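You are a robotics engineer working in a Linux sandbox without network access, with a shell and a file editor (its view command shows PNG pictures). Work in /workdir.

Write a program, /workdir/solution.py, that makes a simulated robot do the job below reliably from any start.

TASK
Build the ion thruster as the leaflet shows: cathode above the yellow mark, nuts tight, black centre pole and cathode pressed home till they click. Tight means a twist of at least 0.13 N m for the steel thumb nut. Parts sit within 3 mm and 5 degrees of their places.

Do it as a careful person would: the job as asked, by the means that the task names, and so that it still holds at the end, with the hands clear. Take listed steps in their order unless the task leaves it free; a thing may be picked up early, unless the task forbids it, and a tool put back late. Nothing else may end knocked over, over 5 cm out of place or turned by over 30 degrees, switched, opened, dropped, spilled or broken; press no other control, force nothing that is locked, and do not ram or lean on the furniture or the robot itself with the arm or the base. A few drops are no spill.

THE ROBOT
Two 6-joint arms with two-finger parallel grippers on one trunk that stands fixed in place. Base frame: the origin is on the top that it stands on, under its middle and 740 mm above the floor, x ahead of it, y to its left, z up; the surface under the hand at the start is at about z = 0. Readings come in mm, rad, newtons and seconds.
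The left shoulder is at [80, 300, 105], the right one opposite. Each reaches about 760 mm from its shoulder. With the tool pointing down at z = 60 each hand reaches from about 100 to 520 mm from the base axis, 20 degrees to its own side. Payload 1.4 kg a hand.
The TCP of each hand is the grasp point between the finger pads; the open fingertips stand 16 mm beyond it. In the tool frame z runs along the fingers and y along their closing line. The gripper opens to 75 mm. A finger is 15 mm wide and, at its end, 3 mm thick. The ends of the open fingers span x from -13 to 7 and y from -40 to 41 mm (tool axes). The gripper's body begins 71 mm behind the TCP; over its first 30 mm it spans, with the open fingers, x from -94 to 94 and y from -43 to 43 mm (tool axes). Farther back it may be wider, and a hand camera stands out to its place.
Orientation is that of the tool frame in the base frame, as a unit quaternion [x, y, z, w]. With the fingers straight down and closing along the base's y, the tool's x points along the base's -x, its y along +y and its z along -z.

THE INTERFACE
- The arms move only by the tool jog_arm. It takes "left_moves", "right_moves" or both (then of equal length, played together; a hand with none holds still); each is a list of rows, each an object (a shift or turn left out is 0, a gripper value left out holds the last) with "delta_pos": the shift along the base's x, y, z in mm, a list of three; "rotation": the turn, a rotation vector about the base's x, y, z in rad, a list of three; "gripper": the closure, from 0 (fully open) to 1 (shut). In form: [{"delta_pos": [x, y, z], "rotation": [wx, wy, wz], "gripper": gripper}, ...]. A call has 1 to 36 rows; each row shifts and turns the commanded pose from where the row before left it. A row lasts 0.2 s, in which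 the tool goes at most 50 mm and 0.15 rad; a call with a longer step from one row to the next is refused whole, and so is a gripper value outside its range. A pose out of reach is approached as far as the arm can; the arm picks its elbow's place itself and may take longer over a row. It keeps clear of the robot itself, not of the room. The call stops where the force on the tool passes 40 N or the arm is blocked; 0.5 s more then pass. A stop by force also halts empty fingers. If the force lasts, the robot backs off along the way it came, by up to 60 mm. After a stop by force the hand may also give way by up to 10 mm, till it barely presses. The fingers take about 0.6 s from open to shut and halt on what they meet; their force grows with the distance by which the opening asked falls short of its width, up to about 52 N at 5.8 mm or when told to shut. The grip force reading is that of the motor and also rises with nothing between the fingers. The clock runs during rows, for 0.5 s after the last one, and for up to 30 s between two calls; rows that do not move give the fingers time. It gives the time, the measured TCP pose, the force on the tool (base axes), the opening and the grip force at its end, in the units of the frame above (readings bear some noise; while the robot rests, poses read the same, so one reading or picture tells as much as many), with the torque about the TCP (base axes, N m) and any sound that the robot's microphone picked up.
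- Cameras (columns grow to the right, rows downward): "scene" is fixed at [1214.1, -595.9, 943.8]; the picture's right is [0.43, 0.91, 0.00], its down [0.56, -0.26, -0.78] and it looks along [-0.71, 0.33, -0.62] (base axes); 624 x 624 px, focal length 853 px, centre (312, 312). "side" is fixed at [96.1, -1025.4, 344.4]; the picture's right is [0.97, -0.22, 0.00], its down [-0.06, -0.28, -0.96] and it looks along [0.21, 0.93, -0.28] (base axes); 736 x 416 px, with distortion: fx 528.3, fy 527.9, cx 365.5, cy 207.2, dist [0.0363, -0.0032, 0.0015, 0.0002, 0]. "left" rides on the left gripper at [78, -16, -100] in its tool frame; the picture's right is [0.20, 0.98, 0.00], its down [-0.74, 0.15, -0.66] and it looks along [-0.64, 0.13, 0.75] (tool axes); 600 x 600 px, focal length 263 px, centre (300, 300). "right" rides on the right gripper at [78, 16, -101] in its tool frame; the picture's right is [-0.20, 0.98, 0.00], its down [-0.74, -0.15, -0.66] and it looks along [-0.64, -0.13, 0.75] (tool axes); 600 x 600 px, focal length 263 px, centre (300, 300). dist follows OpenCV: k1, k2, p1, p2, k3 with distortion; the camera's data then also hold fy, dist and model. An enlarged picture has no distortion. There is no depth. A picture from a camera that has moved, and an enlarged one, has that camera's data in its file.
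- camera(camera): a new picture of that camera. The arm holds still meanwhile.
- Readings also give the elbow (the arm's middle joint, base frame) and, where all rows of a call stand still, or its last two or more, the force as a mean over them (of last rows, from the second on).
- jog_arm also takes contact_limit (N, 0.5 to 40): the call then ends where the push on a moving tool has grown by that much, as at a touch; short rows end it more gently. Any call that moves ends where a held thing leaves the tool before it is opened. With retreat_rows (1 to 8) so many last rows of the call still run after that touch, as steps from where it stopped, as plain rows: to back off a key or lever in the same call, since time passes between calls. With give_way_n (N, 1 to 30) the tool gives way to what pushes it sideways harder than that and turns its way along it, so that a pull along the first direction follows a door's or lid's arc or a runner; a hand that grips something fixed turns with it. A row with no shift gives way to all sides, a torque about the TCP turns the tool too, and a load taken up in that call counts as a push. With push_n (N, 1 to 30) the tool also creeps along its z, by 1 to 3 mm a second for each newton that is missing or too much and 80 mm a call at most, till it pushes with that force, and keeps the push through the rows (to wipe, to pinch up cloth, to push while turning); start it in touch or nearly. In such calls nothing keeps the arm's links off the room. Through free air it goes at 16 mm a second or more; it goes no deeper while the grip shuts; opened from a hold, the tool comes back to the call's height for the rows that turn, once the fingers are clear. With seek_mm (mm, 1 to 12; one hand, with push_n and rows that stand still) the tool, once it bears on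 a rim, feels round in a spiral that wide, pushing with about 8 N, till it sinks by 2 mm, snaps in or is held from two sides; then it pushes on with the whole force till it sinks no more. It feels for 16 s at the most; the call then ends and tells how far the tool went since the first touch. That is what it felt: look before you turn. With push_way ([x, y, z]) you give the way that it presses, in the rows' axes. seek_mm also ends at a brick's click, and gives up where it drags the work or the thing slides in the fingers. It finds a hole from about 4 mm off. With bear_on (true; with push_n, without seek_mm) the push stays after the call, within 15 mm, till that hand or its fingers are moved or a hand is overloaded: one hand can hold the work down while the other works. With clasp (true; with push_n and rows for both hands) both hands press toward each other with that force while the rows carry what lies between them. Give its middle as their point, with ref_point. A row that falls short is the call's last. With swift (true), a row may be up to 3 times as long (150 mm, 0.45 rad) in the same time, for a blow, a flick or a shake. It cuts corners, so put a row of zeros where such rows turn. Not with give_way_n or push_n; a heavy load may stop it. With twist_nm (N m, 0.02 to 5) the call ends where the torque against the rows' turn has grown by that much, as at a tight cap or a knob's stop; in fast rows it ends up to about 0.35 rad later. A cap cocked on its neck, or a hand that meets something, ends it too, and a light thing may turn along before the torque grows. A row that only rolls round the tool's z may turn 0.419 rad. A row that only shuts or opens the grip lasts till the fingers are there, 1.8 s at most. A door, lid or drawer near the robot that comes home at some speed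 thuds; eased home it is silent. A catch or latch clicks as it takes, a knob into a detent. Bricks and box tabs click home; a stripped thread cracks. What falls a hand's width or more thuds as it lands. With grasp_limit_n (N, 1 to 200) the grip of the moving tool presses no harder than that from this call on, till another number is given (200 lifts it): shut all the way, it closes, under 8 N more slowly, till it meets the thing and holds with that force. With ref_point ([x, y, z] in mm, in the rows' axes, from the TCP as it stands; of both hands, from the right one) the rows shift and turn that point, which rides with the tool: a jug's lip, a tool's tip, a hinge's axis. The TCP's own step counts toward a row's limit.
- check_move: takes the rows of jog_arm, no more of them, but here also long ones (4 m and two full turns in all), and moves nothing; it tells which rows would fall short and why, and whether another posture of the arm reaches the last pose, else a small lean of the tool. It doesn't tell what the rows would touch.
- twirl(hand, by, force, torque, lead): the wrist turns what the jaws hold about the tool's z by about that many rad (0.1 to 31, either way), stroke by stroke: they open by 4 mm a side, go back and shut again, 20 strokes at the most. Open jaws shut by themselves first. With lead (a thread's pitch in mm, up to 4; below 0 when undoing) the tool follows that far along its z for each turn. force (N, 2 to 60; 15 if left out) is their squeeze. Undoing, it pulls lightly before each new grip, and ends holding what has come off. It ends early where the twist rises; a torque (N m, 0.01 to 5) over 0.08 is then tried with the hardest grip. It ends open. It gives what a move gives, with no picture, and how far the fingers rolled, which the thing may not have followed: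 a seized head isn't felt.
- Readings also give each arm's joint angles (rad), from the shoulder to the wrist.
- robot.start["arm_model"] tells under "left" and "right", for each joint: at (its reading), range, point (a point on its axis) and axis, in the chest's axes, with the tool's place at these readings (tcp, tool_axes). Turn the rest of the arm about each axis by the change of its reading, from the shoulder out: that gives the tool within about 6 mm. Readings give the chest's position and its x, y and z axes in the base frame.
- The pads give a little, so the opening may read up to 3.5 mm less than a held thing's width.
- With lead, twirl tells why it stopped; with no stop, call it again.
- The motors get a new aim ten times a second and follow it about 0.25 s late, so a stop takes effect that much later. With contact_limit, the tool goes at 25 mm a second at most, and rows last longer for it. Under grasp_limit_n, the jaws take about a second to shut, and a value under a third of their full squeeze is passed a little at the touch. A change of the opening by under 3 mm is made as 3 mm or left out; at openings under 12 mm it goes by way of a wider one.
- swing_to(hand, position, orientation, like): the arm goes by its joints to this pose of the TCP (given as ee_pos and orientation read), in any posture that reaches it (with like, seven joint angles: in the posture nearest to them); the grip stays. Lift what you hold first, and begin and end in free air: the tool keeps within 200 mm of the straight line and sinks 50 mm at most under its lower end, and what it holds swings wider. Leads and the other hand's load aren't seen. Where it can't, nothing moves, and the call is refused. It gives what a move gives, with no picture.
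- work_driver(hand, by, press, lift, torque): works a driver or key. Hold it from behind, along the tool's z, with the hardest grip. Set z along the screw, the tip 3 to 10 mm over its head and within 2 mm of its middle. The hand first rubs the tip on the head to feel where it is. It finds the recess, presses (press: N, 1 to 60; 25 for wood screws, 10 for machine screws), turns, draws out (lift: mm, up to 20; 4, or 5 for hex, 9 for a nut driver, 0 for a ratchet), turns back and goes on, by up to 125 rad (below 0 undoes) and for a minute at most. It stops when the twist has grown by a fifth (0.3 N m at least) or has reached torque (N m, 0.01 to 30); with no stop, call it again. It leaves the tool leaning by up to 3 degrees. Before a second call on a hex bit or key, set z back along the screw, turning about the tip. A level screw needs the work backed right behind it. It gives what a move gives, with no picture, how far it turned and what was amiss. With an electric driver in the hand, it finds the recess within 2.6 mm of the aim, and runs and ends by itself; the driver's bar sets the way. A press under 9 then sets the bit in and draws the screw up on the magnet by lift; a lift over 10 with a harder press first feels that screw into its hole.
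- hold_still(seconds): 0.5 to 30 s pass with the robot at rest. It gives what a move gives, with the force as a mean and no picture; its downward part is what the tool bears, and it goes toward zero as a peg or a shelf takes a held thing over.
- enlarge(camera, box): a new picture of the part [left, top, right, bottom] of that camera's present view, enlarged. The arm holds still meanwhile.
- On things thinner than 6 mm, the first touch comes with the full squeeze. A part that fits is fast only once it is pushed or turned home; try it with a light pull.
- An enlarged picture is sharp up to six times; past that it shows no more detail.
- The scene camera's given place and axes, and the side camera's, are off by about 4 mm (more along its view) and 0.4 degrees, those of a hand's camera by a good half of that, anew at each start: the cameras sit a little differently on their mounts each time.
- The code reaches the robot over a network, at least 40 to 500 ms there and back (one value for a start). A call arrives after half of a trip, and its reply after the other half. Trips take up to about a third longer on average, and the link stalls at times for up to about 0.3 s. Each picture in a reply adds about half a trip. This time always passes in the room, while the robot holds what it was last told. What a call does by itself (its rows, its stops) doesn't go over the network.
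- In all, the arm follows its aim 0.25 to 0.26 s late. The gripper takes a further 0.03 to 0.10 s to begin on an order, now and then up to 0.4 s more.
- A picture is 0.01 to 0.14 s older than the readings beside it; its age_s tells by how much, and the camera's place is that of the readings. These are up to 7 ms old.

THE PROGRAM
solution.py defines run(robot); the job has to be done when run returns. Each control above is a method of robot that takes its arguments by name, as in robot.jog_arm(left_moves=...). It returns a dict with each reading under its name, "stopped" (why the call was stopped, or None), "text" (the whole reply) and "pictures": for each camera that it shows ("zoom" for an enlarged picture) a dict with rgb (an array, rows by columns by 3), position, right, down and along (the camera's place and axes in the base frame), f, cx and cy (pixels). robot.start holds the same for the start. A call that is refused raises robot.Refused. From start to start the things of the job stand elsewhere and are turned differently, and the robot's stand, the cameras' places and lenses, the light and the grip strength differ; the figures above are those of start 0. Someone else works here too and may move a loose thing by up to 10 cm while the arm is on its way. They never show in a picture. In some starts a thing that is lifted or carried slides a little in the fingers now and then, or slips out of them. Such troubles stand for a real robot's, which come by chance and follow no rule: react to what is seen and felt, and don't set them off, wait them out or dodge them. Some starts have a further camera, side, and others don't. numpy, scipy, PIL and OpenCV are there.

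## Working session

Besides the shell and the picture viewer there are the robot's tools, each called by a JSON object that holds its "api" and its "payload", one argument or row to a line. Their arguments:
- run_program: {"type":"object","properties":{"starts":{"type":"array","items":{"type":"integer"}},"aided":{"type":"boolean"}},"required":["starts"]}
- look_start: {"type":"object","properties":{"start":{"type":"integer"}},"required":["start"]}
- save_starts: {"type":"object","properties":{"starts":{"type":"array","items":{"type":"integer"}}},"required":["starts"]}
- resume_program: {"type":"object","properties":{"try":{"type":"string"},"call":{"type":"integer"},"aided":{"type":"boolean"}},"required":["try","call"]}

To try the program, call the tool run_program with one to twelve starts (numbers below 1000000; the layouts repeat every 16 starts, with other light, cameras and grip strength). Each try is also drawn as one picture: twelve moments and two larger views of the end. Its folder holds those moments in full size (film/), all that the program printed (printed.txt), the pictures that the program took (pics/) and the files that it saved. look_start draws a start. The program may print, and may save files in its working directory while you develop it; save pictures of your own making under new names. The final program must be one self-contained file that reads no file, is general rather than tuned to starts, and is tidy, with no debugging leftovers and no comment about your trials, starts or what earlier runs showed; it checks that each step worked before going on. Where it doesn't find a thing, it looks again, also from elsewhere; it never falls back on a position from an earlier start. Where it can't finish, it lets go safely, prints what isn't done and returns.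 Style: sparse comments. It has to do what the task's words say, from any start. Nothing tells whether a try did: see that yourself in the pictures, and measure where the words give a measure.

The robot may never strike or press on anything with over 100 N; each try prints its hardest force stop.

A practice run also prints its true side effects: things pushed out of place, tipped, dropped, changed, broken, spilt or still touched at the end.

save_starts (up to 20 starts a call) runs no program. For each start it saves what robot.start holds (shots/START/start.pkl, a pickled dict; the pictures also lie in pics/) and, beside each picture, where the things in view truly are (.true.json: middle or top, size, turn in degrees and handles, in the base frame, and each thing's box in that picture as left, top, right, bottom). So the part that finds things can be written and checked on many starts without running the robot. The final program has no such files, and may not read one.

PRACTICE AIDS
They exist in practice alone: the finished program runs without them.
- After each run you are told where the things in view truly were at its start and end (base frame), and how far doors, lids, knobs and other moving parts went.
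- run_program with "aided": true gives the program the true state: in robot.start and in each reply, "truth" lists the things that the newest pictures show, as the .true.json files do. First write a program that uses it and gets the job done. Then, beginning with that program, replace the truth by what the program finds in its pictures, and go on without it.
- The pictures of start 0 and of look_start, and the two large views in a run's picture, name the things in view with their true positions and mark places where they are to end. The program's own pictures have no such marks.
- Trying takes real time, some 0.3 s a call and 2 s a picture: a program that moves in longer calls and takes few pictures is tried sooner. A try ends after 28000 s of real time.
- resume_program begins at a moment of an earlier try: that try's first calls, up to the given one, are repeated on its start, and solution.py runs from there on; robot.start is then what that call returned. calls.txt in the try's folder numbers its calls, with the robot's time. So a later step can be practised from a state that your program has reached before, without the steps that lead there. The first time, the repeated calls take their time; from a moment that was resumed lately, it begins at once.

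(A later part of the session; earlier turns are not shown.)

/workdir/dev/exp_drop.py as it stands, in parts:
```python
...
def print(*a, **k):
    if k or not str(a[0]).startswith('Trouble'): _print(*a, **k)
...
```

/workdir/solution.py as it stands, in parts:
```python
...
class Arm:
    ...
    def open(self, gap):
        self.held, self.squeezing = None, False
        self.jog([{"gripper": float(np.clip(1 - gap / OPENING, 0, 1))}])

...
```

{"api": "run_program", "payload": {
  "starts": [52,53,54,55,56,57,58,59,60,61,62,63]
}}

```text
start 52: the program ran to its end; ended at 1277 s after 713 calls; force stops 0; side effects: none; picture: runs/036_start52/film.png
truly, at the start (base frame, mm): small coil middle [414.0, 78.0, 23.0], turned -100.0 degrees; ceramic channel middle [333.0, -326.0, 28.0], turned -118.0 degrees; anode ring middle [457.0, -384.0, 13.0], turned -118.0 degrees; large coil middle [427.0, 152.0, 26.0], turned -100.0 degrees; large coil middle [401.0, 4.0, 26.0], turned -100.0 degrees; large coil middle [495.0, 104.0, 26.0], turned -100.0 degrees; large coil middle [481.0, 25.0, 26.0], turned -100.0 degrees; pole plate middle [383.0, -484.0, 16.0], turned -118.0 degrees; steel thumb nut middle [351.0, 168.0, 12.0], turned -100.0 degrees; steel thumb nut middle [342.0, 117.0, 12.0], turned -100.0 degrees; steel thumb nut middle [333.0, 66.0, 12.0], turned -100.0 degrees; steel thumb nut middle [323.0, 15.0, 12.0], turned -100.0 degrees; centre pole middle [292.0, -397.0, 12.0], turned -118.0 degrees; hollow cathode middle [426.0, -337.0, 15.0], turned -116.0 degrees; blue kit tray middle [360.0, -421.0, 6.0], turned -118.0 degrees; cathode holder middle [260.0, -457.0, 16.0], turned -118.0 degrees
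truly, at the end (base frame, mm): small coil middle [373.0, -147.0, 57.0], turned -123.0 degrees; ceramic channel middle [373.0, -147.0, 62.0], turned -89.0 degrees; anode ring middle [373.0, -148.0, 51.0], turned 1.0 degrees; large coil middle [334.0, -184.0, 60.0], turned 178.0 degrees; large coil middle [409.0, -187.0, 60.0], turned -153.0 degrees; large coil middle [336.0, -108.0, 60.0], turned -133.0 degrees; large coil middle [412.0, -111.0, 60.0], turned -113.0 degrees; pole plate middle [372.0, -148.0, 94.0], turned -92.0 degrees; steel thumb nut middle [334.0, -184.0, 94.0], turned -156.0 degrees; steel thumb nut middle [336.0, -108.0, 94.0], turned -138.0 degrees; steel thumb nut middle [412.0, -111.0, 94.0], turned -143.0 degrees; steel thumb nut middle [409.0, -187.0, 94.0], turned 168.0 degrees; centre pole middle [373.0, -147.0, 90.0], turned -70.0 degrees; hollow cathode middle [371.0, -187.0, 116.0], turned -98.0 degrees; cathode holder middle [260.0, -457.0, 16.0], turned -118.0 degrees; blue kit tray middle [360.0, -421.0, 6.0], turned -118.0 degrees
The thruster is built.

start 53: the program ran to its end; ended at 1265 s after 793 calls; force stops 0; side effects: none; picture: runs/036_start53/film.png
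truly, at the start (base frame, mm): small coil middle [312.0, 240.0, 23.0], turned -90.0 degrees; ceramic channel middle [248.0, -212.0, 28.0], turned -99.0 degrees; anode ring middle [383.0, -228.0, 13.0], turned -99.0 degrees; large coil middle [312.0, 315.0, 26.0], turned -90.0 degrees; large coil middle [313.0, 165.0, 26.0], turned -90.0 degrees; large coil middle [387.0, 280.0, 26.0], turned -90.0 degrees; large coil middle [388.0, 200.0, 26.0], turned -90.0 degrees; pole plate middle [346.0, -347.0, 16.0], turned -99.0 degrees; steel thumb nut middle [234.0, 317.0, 12.0], turned -90.0 degrees; steel thumb nut middle [234.0, 265.0, 12.0], turned -90.0 degrees; steel thumb nut middle [235.0, 213.0, 12.0], turned -90.0 degrees; steel thumb nut middle [235.0, 161.0, 12.0], turned -90.0 degrees; centre pole middle [231.0, -293.0, 12.0], turned -99.0 degrees; hollow cathode middle [187.0, -77.0, 8.0], turned 112.0 degrees; blue kit tray middle [303.0, -294.0, 6.0], turned -99.0 degrees; black kit tray middle [312.0, 240.0, 6.0], turned -90.0 degrees
truly, at the end (base frame, mm): small coil middle [331.0, -18.0, 57.0], turned -123.0 degrees; ceramic channel middle [331.0, -19.0, 62.0], turned -80.0 degrees; anode ring middle [332.0, -19.0, 51.0], turned 171.0 degrees; large coil middle [292.0, -55.0, 60.0], turned 169.0 degrees; large coil middle [368.0, -57.0, 60.0], turned -111.0 degrees; large coil middle [294.0, 21.0, 60.0], turned -132.0 degrees; large coil middle [370.0, 19.0, 60.0], turned -60.0 degrees; pole plate middle [331.0, -19.0, 94.0], turned -92.0 degrees; steel thumb nut middle [292.0, -55.0, 94.0], turned 160.0 degrees; steel thumb nut middle [294.0, 21.0, 94.0], turned 170.0 degrees; steel thumb nut middle [370.0, 19.0, 94.0], turned -147.0 degrees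; steel thumb nut middle [368.0, -57.0, 94.0], turned -121.0 degrees; centre pole middle [331.0, -18.0, 90.0], turned -79.0 degrees; hollow cathode middle [330.0, -58.0, 116.0], turned -151.0 degrees; cathode holder middle [220.0, -360.0, 16.0], turned -99.0 degrees; blue kit tray middle [303.0, -294.0, 6.0], turned -99.0 degrees
Trouble: the anode ring is not where it was
The thruster is built.

start 54: the program ran to its end; ended at 1097 s after 792 calls; force stops 0; side effects: none; picture: runs/036_start54/film.png
truly, at the start (base frame, mm): small coil middle [363.0, 59.0, 23.0], turned -97.0 degrees; ceramic channel middle [267.0, -377.0, 28.0], turned -80.0 degrees; anode ring middle [400.0, -348.0, 13.0], turned -80.0 degrees; large coil middle [371.0, 133.0, 26.0], turned -97.0 degrees; large coil middle [354.0, -16.0, 26.0], turned -97.0 degrees; large coil middle [442.0, 90.0, 26.0], turned -97.0 degrees; large coil middle [432.0, 10.0, 26.0], turned -97.0 degrees; pole plate middle [403.0, -472.0, 16.0], turned -80.0 degrees; steel thumb nut middle [294.0, 145.0, 12.0], turned -97.0 degrees; steel thumb nut middle [288.0, 93.0, 12.0], turned -97.0 degrees; steel thumb nut middle [282.0, 42.0, 12.0], turned -97.0 degrees; steel thumb nut middle [276.0, -10.0, 12.0], turned -97.0 degrees; centre pole middle [277.0, -458.0, 12.0], turned -80.0 degrees; hollow cathode middle [143.0, -378.0, 8.0], turned -8.0 degrees; blue kit tray middle [346.0, -436.0, 6.0], turned -80.0 degrees; leaflet middle [642.0, -216.0, 133.0], turned -96.0 degrees
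truly, at the end (base frame, mm): small coil middle [326.0, -154.0, 57.0], turned -119.0 degrees; ceramic channel middle [326.0, -154.0, 62.0], turned -34.0 degrees; anode ring middle [326.0, -154.0, 51.0], turned -43.0 degrees; large coil middle [285.0, -191.0, 60.0], turned -120.0 degrees; large coil middle [362.0, -194.0, 60.0], turned -148.0 degrees; large coil middle [289.0, -115.0, 60.0], turned -130.0 degrees; large coil middle [366.0, -119.0, 60.0], turned -109.0 degrees; pole plate middle [325.0, -155.0, 94.0], turned -93.0 degrees; steel thumb nut middle [286.0, -191.0, 94.0], turned -148.0 degrees; steel thumb nut middle [289.0, -115.0, 94.0], turned -137.0 degrees; steel thumb nut middle [365.0, -119.0, 94.0], turned -140.0 degrees; steel thumb nut middle [362.0, -194.0, 94.0], turned 173.0 degrees; centre pole middle [326.0, -155.0, 90.0], turned -21.0 degrees; hollow cathode middle [324.0, -194.0, 116.0], turned -104.0 degrees; cathode holder middle [288.0, -525.0, 16.0], turned -80.0 degrees; blue kit tray middle [346.0, -436.0, 6.0], turned -80.0 degrees
The thruster is built.

start 55: the program ran to its end; ended at 1440 s after 751 calls; force stops 0; side effects: none; picture: runs/036_start55/film.png
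truly, at the start (base frame, mm): small coil middle [431.0, 211.0, 23.0], turned -95.0 degrees; ceramic channel middle [366.0, -257.0, 28.0], turned -78.0 degrees; anode ring middle [498.0, -224.0, 13.0], turned -78.0 degrees; large coil middle [437.0, 286.0, 26.0], turned -95.0 degrees; large coil middle [425.0, 136.0, 26.0], turned -95.0 degrees; large coil middle [509.0, 245.0, 26.0], turned -95.0 degrees; large coil middle [502.0, 165.0, 26.0], turned -95.0 degrees; pole plate middle [505.0, -348.0, 16.0], turned -78.0 degrees; steel thumb nut middle [359.0, 295.0, 12.0], turned -95.0 degrees; steel thumb nut middle [355.0, 243.0, 12.0], turned -95.0 degrees; steel thumb nut middle [351.0, 192.0, 12.0], turned -95.0 degrees; steel thumb nut middle [347.0, 140.0, 12.0], turned -95.0 degrees; centre pole middle [378.0, -338.0, 12.0], turned -78.0 degrees; hollow cathode middle [236.0, -218.0, 8.0], turned -109.0 degrees; blue kit tray middle [447.0, -314.0, 6.0], turned -78.0 degrees; black kit tray middle [431.0, 211.0, 6.0], turned -95.0 degrees
truly, at the end (base frame, mm): small coil middle [395.0, -56.0, 57.0], turned -133.0 degrees; ceramic channel middle [395.0, -56.0, 62.0], turned -46.0 degrees; anode ring middle [395.0, -56.0, 51.0], turned 154.0 degrees; large coil middle [359.0, -95.0, 60.0], turned 167.0 degrees; large coil middle [435.0, -92.0, 60.0], turned -170.0 degrees; large coil middle [355.0, -19.0, 60.0], turned -132.0 degrees; large coil middle [432.0, -16.0, 60.0], turned 108.0 degrees; pole plate middle [395.0, -56.0, 94.0], turned -88.0 degrees; steel thumb nut middle [359.0, -95.0, 94.0], turned -156.0 degrees; steel thumb nut middle [356.0, -20.0, 94.0], turned -145.0 degrees; steel thumb nut middle [431.0, -16.0, 94.0], turned -128.0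 degrees; steel thumb nut middle [435.0, -92.0, 94.0], turned -136.0 degrees; centre pole middle [395.0, -56.0, 90.0], turned -37.0 degrees; hollow cathode middle [397.0, -95.0, 116.0], turned -102.0 degrees; cathode holder middle [392.0, -405.0, 16.0], turned -78.0 degrees; blue kit tray middle [447.0, -314.0, 6.0], turned -78.0 degrees
The thruster is built.

start 56: the program ran to its end; ended at 1235 s after 763 calls; force stops 0; side effects: none; picture: runs/036_start56/film.png
truly, at the start (base frame, mm): small coil middle [290.0, 224.0, 23.0], turned -79.0 degrees; ceramic channel middle [256.0, -286.0, 28.0], turned -64.0 degrees; anode ring middle [375.0, -220.0, 13.0], turned -64.0 degrees; large coil middle [276.0, 298.0, 26.0], turned -79.0 degrees; large coil middle [303.0, 150.0, 26.0], turned -79.0 degrees; large coil middle [356.0, 277.0, 26.0], turned -79.0 degrees; large coil middle [371.0, 198.0, 26.0], turned -79.0 degrees; pole plate middle [413.0, -339.0, 16.0], turned -64.0 degrees; steel thumb nut middle [199.0, 287.0, 12.0], turned -79.0 degrees; steel thumb nut middle [208.0, 235.0, 12.0], turned -79.0 degrees; steel thumb nut middle [218.0, 184.0, 12.0], turned -79.0 degrees; steel thumb nut middle [227.0, 133.0, 12.0], turned -79.0 degrees; centre pole middle [288.0, -361.0, 12.0], turned -64.0 degrees; hollow cathode middle [177.0, -94.0, 8.0], turned -168.0 degrees; blue kit tray middle [348.0, -320.0, 6.0], turned -64.0 degrees; black kit tray middle [290.0, 224.0, 6.0], turned -79.0 degrees
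truly, at the end (base frame, mm): small coil middle [357.0, -52.0, 57.0], turned -113.0 degrees; ceramic channel middle [357.0, -52.0, 62.0], turned -27.0 degrees; anode ring middle [357.0, -52.0, 51.0], turned -146.0 degrees; large coil middle [317.0, -87.0, 60.0], turned 168.0 degrees; large coil middle [393.0, -92.0, 60.0], turned -150.0 degrees; large coil middle [321.0, -12.0, 60.0], turned -122.0 degrees; large coil middle [397.0, -15.0, 60.0], turned 97.0 degrees; pole plate middle [357.0, -52.0, 94.0], turned -93.0 degrees; steel thumb nut middle [317.0, -87.0, 94.0], turned 136.0 degrees; steel thumb nut middle [321.0, -12.0, 94.0], turned -145.0 degrees; steel thumb nut middle [397.0, -16.0, 94.0], turned -124.0 degrees; steel thumb nut middle [393.0, -92.0, 94.0], turned -113.0 degrees; centre pole middle [357.0, -52.0, 90.0], turned -8.0 degrees; hollow cathode middle [355.0, -91.0, 116.0], turned -177.0 degrees; cathode holder middle [318.0, -422.0, 16.0], turned -64.0 degrees; blue kit tray middle [348.0, -320.0, 6.0], turned -64.0 degrees
The thruster is built.

start 57: the program ran to its end; ended at 1102 s after 751 calls; force stops 0; side effects: none; picture: runs/036_start57/film.png
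truly, at the start (base frame, mm): small coil middle [319.0, 196.0, 23.0], turned -87.0 degrees; ceramic channel middle [247.0, -230.0, 28.0], turned -90.0 degrees; anode ring middle [383.0, -224.0, 13.0], turned -90.0 degrees; large coil middle [316.0, 271.0, 26.0], turned -87.0 degrees; large coil middle [322.0, 121.0, 26.0], turned -87.0 degrees; large coil middle [392.0, 239.0, 26.0], turned -87.0 degrees; large coil middle [396.0, 159.0, 26.0], turned -87.0 degrees; pole plate middle [365.0, -347.0, 16.0], turned -90.0 degrees; steel thumb nut middle [238.0, 270.0, 12.0], turned -87.0 degrees; steel thumb nut middle [240.0, 218.0, 12.0], turned -87.0 degrees; steel thumb nut middle [242.0, 166.0, 12.0], turned -87.0 degrees; steel thumb nut middle [245.0, 114.0, 12.0], turned -87.0 degrees; centre pole middle [243.0, -312.0, 12.0], turned -90.0 degrees; hollow cathode middle [364.0, -158.0, 17.0], turned 100.0 degrees; blue kit tray middle [315.0, -302.0, 6.0], turned -90.0 degrees; black kit tray middle [319.0, 196.0, 6.0], turned -87.0 degrees
truly, at the end (base frame, mm): small coil middle [315.0, -53.0, 57.0], turned -115.0 degrees; ceramic channel middle [315.0, -53.0, 62.0], turned -68.0 degrees; anode ring middle [315.0, -53.0, 51.0], turned -58.0 degrees; large coil middle [279.0, -92.0, 60.0], turned 171.0 degrees; large coil middle [354.0, -89.0, 60.0], turned -165.0 degrees; large coil middle [276.0, -16.0, 60.0], turned -135.0 degrees; large coil middle [352.0, -13.0, 60.0], turned -165.0 degrees; pole plate middle [315.0, -53.0, 94.0], turned -88.0 degrees; steel thumb nut middle [279.0, -92.0, 94.0], turned -160.0 degrees; steel thumb nut middle [276.0, -16.0, 94.0], turned -143.0 degrees; steel thumb nut middle [352.0, -13.0, 94.0], turned -136.0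 degrees; steel thumb nut middle [355.0, -89.0, 94.0], turned -115.0 degrees; centre pole middle [315.0, -53.0, 90.0], turned -48.0 degrees; hollow cathode middle [317.0, -93.0, 116.0], turned -124.0 degrees; cathode holder middle [243.0, -379.0, 16.0], turned -90.0 degrees; blue kit tray middle [316.0, -301.0, 6.0], turned -91.0 degrees
Trouble: the thumb nut is not where it was
The thruster is built.

start 58: the program ran to its end; ended at 1341 s after 789 calls; force stops 0; side effects: none; picture: runs/036_start58/film.png
truly, at the start (base frame, mm): small coil middle [335.0, 141.0, 23.0], turned -107.0 degrees; ceramic channel middle [278.0, -336.0, 28.0], turned -113.0 degrees; anode ring middle [406.0, -384.0, 13.0], turned -113.0 degrees; large coil middle [357.0, 213.0, 26.0], turned -107.0 degrees; large coil middle [314.0, 69.0, 26.0], turned -107.0 degrees; large coil middle [418.0, 158.0, 26.0], turned -107.0 degrees; large coil middle [395.0, 81.0, 26.0], turned -107.0 degrees; pole plate middle [341.0, -490.0, 16.0], turned -113.0 degrees; steel thumb nut middle [283.0, 238.0, 12.0], turned -107.0 degrees; steel thumb nut middle [268.0, 188.0, 12.0], turned -107.0 degrees; steel thumb nut middle [253.0, 138.0, 12.0], turned -107.0 degrees; steel thumb nut middle [238.0, 89.0, 12.0], turned -107.0 degrees; centre pole middle [242.0, -410.0, 12.0], turned -113.0 degrees; hollow cathode middle [225.0, -180.0, 8.0], turned -116.0 degrees; black kit tray middle [335.0, 141.0, 6.0], turned -107.0 degrees; blue kit tray middle [313.0, -429.0, 6.0], turned -113.0 degrees
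truly, at the end (base frame, mm): small coil middle [352.0, -137.0, 57.0], turned -135.0 degrees; ceramic channel middle [352.0, -137.0, 62.0], turned -82.0 degrees; anode ring middle [352.0, -136.0, 51.0], turned -122.0 degrees; large coil middle [314.0, -176.0, 60.0], turned 155.0 degrees; large coil middle [389.0, -98.0, 60.0], turned -136.0 degrees; large coil middle [313.0, -100.0, 60.0], turned -145.0 degrees; large coil middle [390.0, -174.0, 60.0], turned -171.0 degrees; pole plate middle [351.0, -137.0, 94.0], turned -89.0 degrees; steel thumb nut middle [314.0, -176.0, 94.0], turned -172.0 degrees; steel thumb nut middle [313.0, -100.0, 94.0], turned -155.0 degrees; steel thumb nut middle [389.0, -98.0, 94.0], turned 160.0 degrees; steel thumb nut middle [390.0, -174.0, 94.0], turned -168.0 degrees; centre pole middle [352.0, -137.0, 90.0], turned -51.0 degrees; hollow cathode middle [352.0, -176.0, 116.0], turned -86.0 degrees; cathode holder middle [216.0, -472.0, 16.0], turned -113.0 degrees; blue kit tray middle [313.0, -429.0, 6.0], turned -113.0 degrees
Trouble: the large coil slipped out of the fingers
Trouble: the large coil slipped out of the fingers
Trouble: the thumb nut is not where it was
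The thruster is built.

start 59: the program ran to its end; ended at 1116 s after 647 calls; force stops 0; side effects: none; picture: runs/036_start59/film.png
truly, at the start (base frame, mm): small coil middle [305.0, 36.0, 23.0], turned -118.0 degrees; ceramic channel middle [223.0, -414.0, 28.0], turned -111.0 degrees; anode ring middle [352.0, -457.0, 13.0], turned -111.0 degrees; large coil middle [341.0, 102.0, 26.0], turned -118.0 degrees; large coil middle [269.0, -30.0, 26.0], turned -118.0 degrees; large coil middle [390.0, 36.0, 26.0], turned -118.0 degrees; large coil middle [352.0, -35.0, 26.0], turned -118.0 degrees; pole plate middle [291.0, -566.0, 16.0], turned -111.0 degrees; steel thumb nut middle [273.0, 142.0, 12.0], turned -118.0 degrees; steel thumb nut middle [249.0, 96.0, 12.0], turned -118.0 degrees; steel thumb nut middle [224.0, 50.0, 12.0], turned -118.0 degrees; steel thumb nut middle [199.0, 4.0, 12.0], turned -118.0 degrees; centre pole middle [190.0, -489.0, 12.0], turned -111.0 degrees; hollow cathode middle [369.0, -501.0, 12.0], turned 161.0 degrees; cathode holder middle [165.0, -552.0, 16.0], turned -111.0 degrees; blue kit tray middle [261.0, -505.0, 6.0], turned -111.0 degrees
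truly, at the end (base frame, mm): small coil middle [334.0, -237.0, 57.0], turned -161.0 degrees; ceramic channel middle [334.0, -237.0, 62.0], turned -64.0 degrees; anode ring middle [334.0, -237.0, 51.0], turned -74.0 degrees; large coil middle [294.0, -273.0, 60.0], turned -151.0 degrees; large coil middle [374.0, -200.0, 60.0], turned -152.0 degrees; large coil middle [298.0, -196.0, 60.0], turned 169.0 degrees; large coil middle [371.0, -276.0, 60.0], turned -162.0 degrees; pole plate middle [334.0, -236.0, 94.0], turned -93.0 degrees; steel thumb nut middle [295.0, -272.0, 94.0], turned 176.0 degrees; steel thumb nut middle [298.0, -196.0, 94.0], turned -174.0 degrees; steel thumb nut middle [374.0, -200.0, 94.0], turned 179.0 degrees; steel thumb nut middle [371.0, -276.0, 94.0], turned 175.0 degrees; centre pole middle [334.0, -236.0, 90.0], turned -42.0 degrees; hollow cathode middle [332.0, -276.0, 116.0], turned 51.0 degrees; cathode holder middle [165.0, -552.0, 16.0], turned -111.0 degrees; blue kit tray middle [261.0, -505.0, 6.0], turned -111.0 degrees
The thruster is built.

start 60: the program ran to its end; ended at 1048 s after 717 calls; force stops 0; side effects: none; picture: runs/036_start60/film.png
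truly, at the start (base frame, mm): small coil middle [279.0, 14.0, 23.0], turned -68.0 degrees; ceramic channel middle [218.0, -423.0, 28.0], turned -114.0 degrees; anode ring middle [345.0, -473.0, 13.0], turned -114.0 degrees; large coil middle [251.0, 84.0, 26.0], turned -68.0 degrees; large coil middle [307.0, -56.0, 26.0], turned -68.0 degrees; large coil middle [334.0, 79.0, 26.0], turned -68.0 degrees; large coil middle [363.0, 5.0, 26.0], turned -68.0 degrees; pole plate middle [279.0, -578.0, 16.0], turned -114.0 degrees; steel thumb nut middle [178.0, 58.0, 12.0], turned -68.0 degrees; steel thumb nut middle [197.0, 9.0, 12.0], turned -68.0 degrees; steel thumb nut middle [216.0, -39.0, 12.0], turned -68.0 degrees; steel thumb nut middle [235.0, -87.0, 12.0], turned -68.0 degrees; centre pole middle [181.0, -497.0, 12.0], turned -114.0 degrees; hollow cathode middle [211.0, -552.0, 12.0], turned 121.0 degrees; leaflet middle [653.0, -266.0, 133.0], turned -89.0 degrees; blue kit tray middle [251.0, -517.0, 6.0], turned -114.0 degrees
truly, at the end (base frame, mm): small coil middle [376.0, -257.0, 57.0], turned -120.0 degrees; ceramic channel middle [376.0, -257.0, 62.0], turned -66.0 degrees; anode ring middle [376.0, -256.0, 51.0], turned -75.0 degrees; large coil middle [337.0, -295.0, 60.0], turned -89.0 degrees; large coil middle [413.0, -296.0, 60.0], turned -110.0 degrees; large coil middle [339.0, -218.0, 60.0], turned -149.0 degrees; large coil middle [415.0, -220.0, 60.0], turned -99.0 degrees; pole plate middle [376.0, -257.0, 94.0], turned -91.0 degrees; steel thumb nut middle [337.0, -295.0, 94.0], turned -152.0 degrees; steel thumb nut middle [339.0, -219.0, 94.0], turned -157.0 degrees; steel thumb nut middle [415.0, -220.0, 94.0], turned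 -123.0 degrees; steel thumb nut middle [413.0, -296.0, 94.0], turned -121.0 degrees; centre pole middle [376.0, -257.0, 90.0], turned -57.0 degrees; hollow cathode middle [375.0, -297.0, 116.0], turned -90.0 degrees; cathode holder middle [154.0, -559.0, 16.0], turned -114.0 degrees; blue kit tray middle [251.0, -517.0, 6.0], turned -114.0 degrees
Trouble: the ceramic channel is not where it was
The thruster is built.

start 61: the program ran to its end; ended at 1589 s after 833 calls; force stops 0; side effects: none; picture: runs/036_start61/film.png
truly, at the start (base frame, mm): small coil middle [416.0, 160.0, 23.0], turned -86.0 degrees; ceramic channel middle [295.0, -308.0, 28.0], turned -89.0 degrees; anode ring middle [431.0, -301.0, 13.0], turned -89.0 degrees; large coil middle [412.0, 234.0, 26.0], turned -86.0 degrees; large coil middle [421.0, 85.0, 26.0], turned -86.0 degrees; large coil middle [489.0, 204.0, 26.0], turned -86.0 degrees; large coil middle [494.0, 124.0, 26.0], turned -86.0 degrees; pole plate middle [414.0, -424.0, 16.0], turned -89.0 degrees; steel thumb nut middle [334.0, 233.0, 12.0], turned -86.0 degrees; steel thumb nut middle [337.0, 181.0, 12.0], turned -86.0 degrees; steel thumb nut middle [340.0, 129.0, 12.0], turned -86.0 degrees; steel thumb nut middle [344.0, 77.0, 12.0], turned -86.0 degrees; centre pole middle [292.0, -390.0, 12.0], turned -89.0 degrees; hollow cathode middle [246.0, -179.0, 8.0], turned 65.0 degrees; blue kit tray middle [364.0, -379.0, 6.0], turned -89.0 degrees; black kit tray middle [416.0, 160.0, 6.0], turned -86.0 degrees
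truly, at the end (base frame, mm): ceramic channel middle [387.0, -103.0, 62.0], turned -58.0 degrees; anode ring middle [387.0, -103.0, 51.0], turned 131.0 degrees; large coil middle [350.0, -142.0, 60.0], turned -175.0 degrees; large coil middle [426.0, -140.0, 60.0], turned -135.0 degrees; large coil middle [424.0, -64.0, 60.0], turned -175.0 degrees; pole plate middle [387.0, -103.0, 94.0], turned -88.0 degrees; steel thumb nut middle [350.0, -142.0, 94.0], turned -147.0 degrees; steel thumb nut middle [348.0, -66.0, 94.0], turned -141.0 degrees; steel thumb nut middle [424.0, -64.0, 94.0], turned 177.0 degrees; steel thumb nut middle [426.0, -140.0, 94.0], turned -117.0 degrees; centre pole middle [387.0, -103.0, 90.0], turned -38.0 degrees; hollow cathode middle [388.0, -142.0, 116.0], turned -83.0 degrees; cathode holder middle [292.0, -458.0, 16.0], turned -89.0 degrees; blue kit tray middle [364.0, -379.0, 6.0], turned -89.0 degrees; black kit tray middle [417.0, 159.0, 6.0], turned -86.0 degrees
Trouble: the small coil is not where it was
The thruster is built.

start 62: the program ran to its end; ended at 1201 s after 703 calls; force stops 0; side effects: none; picture: runs/036_start62/film.png
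truly, at the start (base frame, mm): small coil middle [332.0, 284.0, 23.0], turned -88.0 degrees; ceramic channel middle [325.0, -133.0, 28.0], turned -87.0 degrees; anode ring middle [460.0, -120.0, 13.0], turned -87.0 degrees; large coil middle [330.0, 359.0, 26.0], turned -88.0 degrees; large coil middle [335.0, 209.0, 26.0], turned -88.0 degrees; large coil middle [406.0, 327.0, 26.0], turned -88.0 degrees; large coil middle [408.0, 247.0, 26.0], turned -88.0 degrees; pole plate middle [449.0, -243.0, 16.0], turned -87.0 degrees; steel thumb nut middle [252.0, 360.0, 12.0], turned -88.0 degrees; steel thumb nut middle [253.0, 308.0, 12.0], turned -88.0 degrees; steel thumb nut middle [255.0, 256.0, 12.0], turned -88.0 degrees; steel thumb nut middle [257.0, 204.0, 12.0], turned -88.0 degrees; centre pole middle [325.0, -215.0, 12.0], turned -87.0 degrees; hollow cathode middle [203.0, -258.0, 8.0], turned -170.0 degrees; black kit tray middle [332.0, 284.0, 6.0], turned -88.0 degrees; cathode holder middle [329.0, -283.0, 16.0], turned -87.0 degrees
truly, at the end (base frame, mm): small coil middle [345.0, 10.0, 57.0], turned -135.0 degrees; ceramic channel middle [345.0, 10.0, 62.0], turned -73.0 degrees; anode ring middle [345.0, 10.0, 51.0], turned -63.0 degrees; large coil middle [308.0, -31.0, 60.0], turned 156.0 degrees; large coil middle [385.0, -26.0, 60.0], turned -114.0 degrees; large coil middle [303.0, 45.0, 60.0], turned -144.0 degrees; large coil middle [379.0, 50.0, 60.0], turned -74.0 degrees; pole plate middle [344.0, 10.0, 94.0], turned -87.0 degrees; steel thumb nut middle [309.0, -31.0, 94.0], turned 179.0 degrees; steel thumb nut middle [304.0, 45.0, 94.0], turned -151.0 degrees; steel thumb nut middle [380.0, 50.0, 94.0], turned -126.0 degrees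; steel thumb nut middle [385.0, -26.0, 94.0], turned -108.0 degrees; centre pole middle [344.0, 10.0, 90.0], turned -66.0 degrees; hollow cathode middle [346.0, -30.0, 116.0], turned -34.0 degrees; cathode holder middle [329.0, -283.0, 16.0], turned -87.0 degrees; black kit tray middle [332.0, 284.0, 6.0], turned -88.0 degrees
Trouble: the cathode is not where it was
The thruster is built.

start 63: the program ran to its end; ended at 1237 s after 738 calls; force stops 0; side effects: none; picture: runs/036_start63/film.png
truly, at the start (base frame, mm): small coil middle [376.0, 96.0, 23.0], turned -111.0 degrees; ceramic channel middle [235.0, -278.0, 28.0], turned -109.0 degrees; anode ring middle [366.0, -317.0, 13.0], turned -109.0 degrees; large coil middle [402.0, 166.0, 26.0], turned -111.0 degrees; large coil middle [349.0, 25.0, 26.0], turned -111.0 degrees; large coil middle [460.0, 107.0, 26.0], turned -111.0 degrees; large coil middle [432.0, 32.0, 26.0], turned -111.0 degrees; pole plate middle [309.0, -427.0, 16.0], turned -109.0 degrees; steel thumb nut middle [331.0, 196.0, 12.0], turned -111.0 degrees; steel thumb nut middle [312.0, 147.0, 12.0], turned -111.0 degrees; steel thumb nut middle [294.0, 99.0, 12.0], turned -111.0 degrees; steel thumb nut middle [275.0, 50.0, 12.0], turned -111.0 degrees; centre pole middle [205.0, -354.0, 12.0], turned -109.0 degrees; hollow cathode middle [167.0, -394.0, 12.0], turned -90.0 degrees; blue kit tray middle [276.0, -368.0, 6.0], turned -109.0 degrees; black kit tray middle [376.0, 96.0, 6.0], turned -111.0 degrees
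truly, at the end (base frame, mm): small coil middle [375.0, -145.0, 57.0], turned -137.0 degrees; ceramic channel middle [375.0, -146.0, 62.0], turned -85.0 degrees; anode ring middle [374.0, -146.0, 51.0], turned 16.0 degrees; large coil middle [333.0, -179.0, 60.0], turned 173.0 degrees; large coil middle [409.0, -187.0, 60.0], turned -167.0 degrees; large coil middle [341.0, -103.0, 60.0], turned -137.0 degrees; large coil middle [417.0, -111.0, 60.0], turned -127.0 degrees; pole plate middle [375.0, -145.0, 94.0], turned -96.0 degrees; steel thumb nut middle [333.0, -179.0, 94.0], turned -180.0 degrees; steel thumb nut middle [341.0, -103.0, 94.0], turned -166.0 degrees; steel thumb nut middle [417.0, -111.0, 94.0], turned -171.0 degrees; steel thumb nut middle [409.0, -187.0, 94.0], turned -151.0 degrees; centre pole middle [375.0, -145.0, 90.0], turned -54.0 degrees; hollow cathode middle [371.0, -185.0, 116.0], turned -60.0 degrees; cathode holder middle [183.0, -420.0, 16.0], turned -109.0 degrees; blue kit tray middle [276.0, -368.0, 6.0], turned -109.0 degrees
Trouble: the large coil is not where it was
The thruster is built.
```

```bash
cd /workdir && wc -l solution.py && md5sum solution.py && python -c "import ast;ast.parse(open('solution.py').read());print('ok')" && grep -nE "open\(|pickle|truth|imwrite|\.save\(" solution.py | head; ls -d runs/036_* | head -20
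```

```text
2003 solution.py
af9a70cba183a06566b27c808a924ecc  solution.py
ok
837:    def open(self, gap):
1262:        arm.open(gap)
1582:            arm.open(OPENING)
1650:        arm.open(stance.gap)
1701:        arm.open(gap)
1867:        arm.open(self.GAP)
1932:        arm.open(kind.width + 14)
1948:        arm.open(wrench.GAP)
1967:                arm.open(arm.gap + 8)
runs/036_start52
runs/036_start53
runs/036_start54
runs/036_start55
runs/036_start56
runs/036_start57
runs/036_start58
runs/036_start59
runs/036_start60
runs/036_start61
runs/036_start62
runs/036_start63
```

```bash
cd /workdir && ls runs/036_start61 | head; cat runs/036_start61/printed.txt | head -40; ls runs/036_start61/pics | grep png | tail -8; ls runs/036_start61/film | head -20
```

```text
calls.txt
film
film.png
pics
printed.txt
solution.py
Trouble: the small coil is not where it was
The thruster is built.
871_zoom.png
873_zoom.png
875_zoom.png
877_zoom.png
883_zoom.png
887_zoom.png
889_zoom.png
895_zoom.png
00_0s.png
01_52s.png
02_103s.png
03_150s.png
04_235s.png
05_364s.png
06_559s.png
07_730s.png
08_902s.png
09_1054s.png
10_1298s.png
11_1589s.png
```

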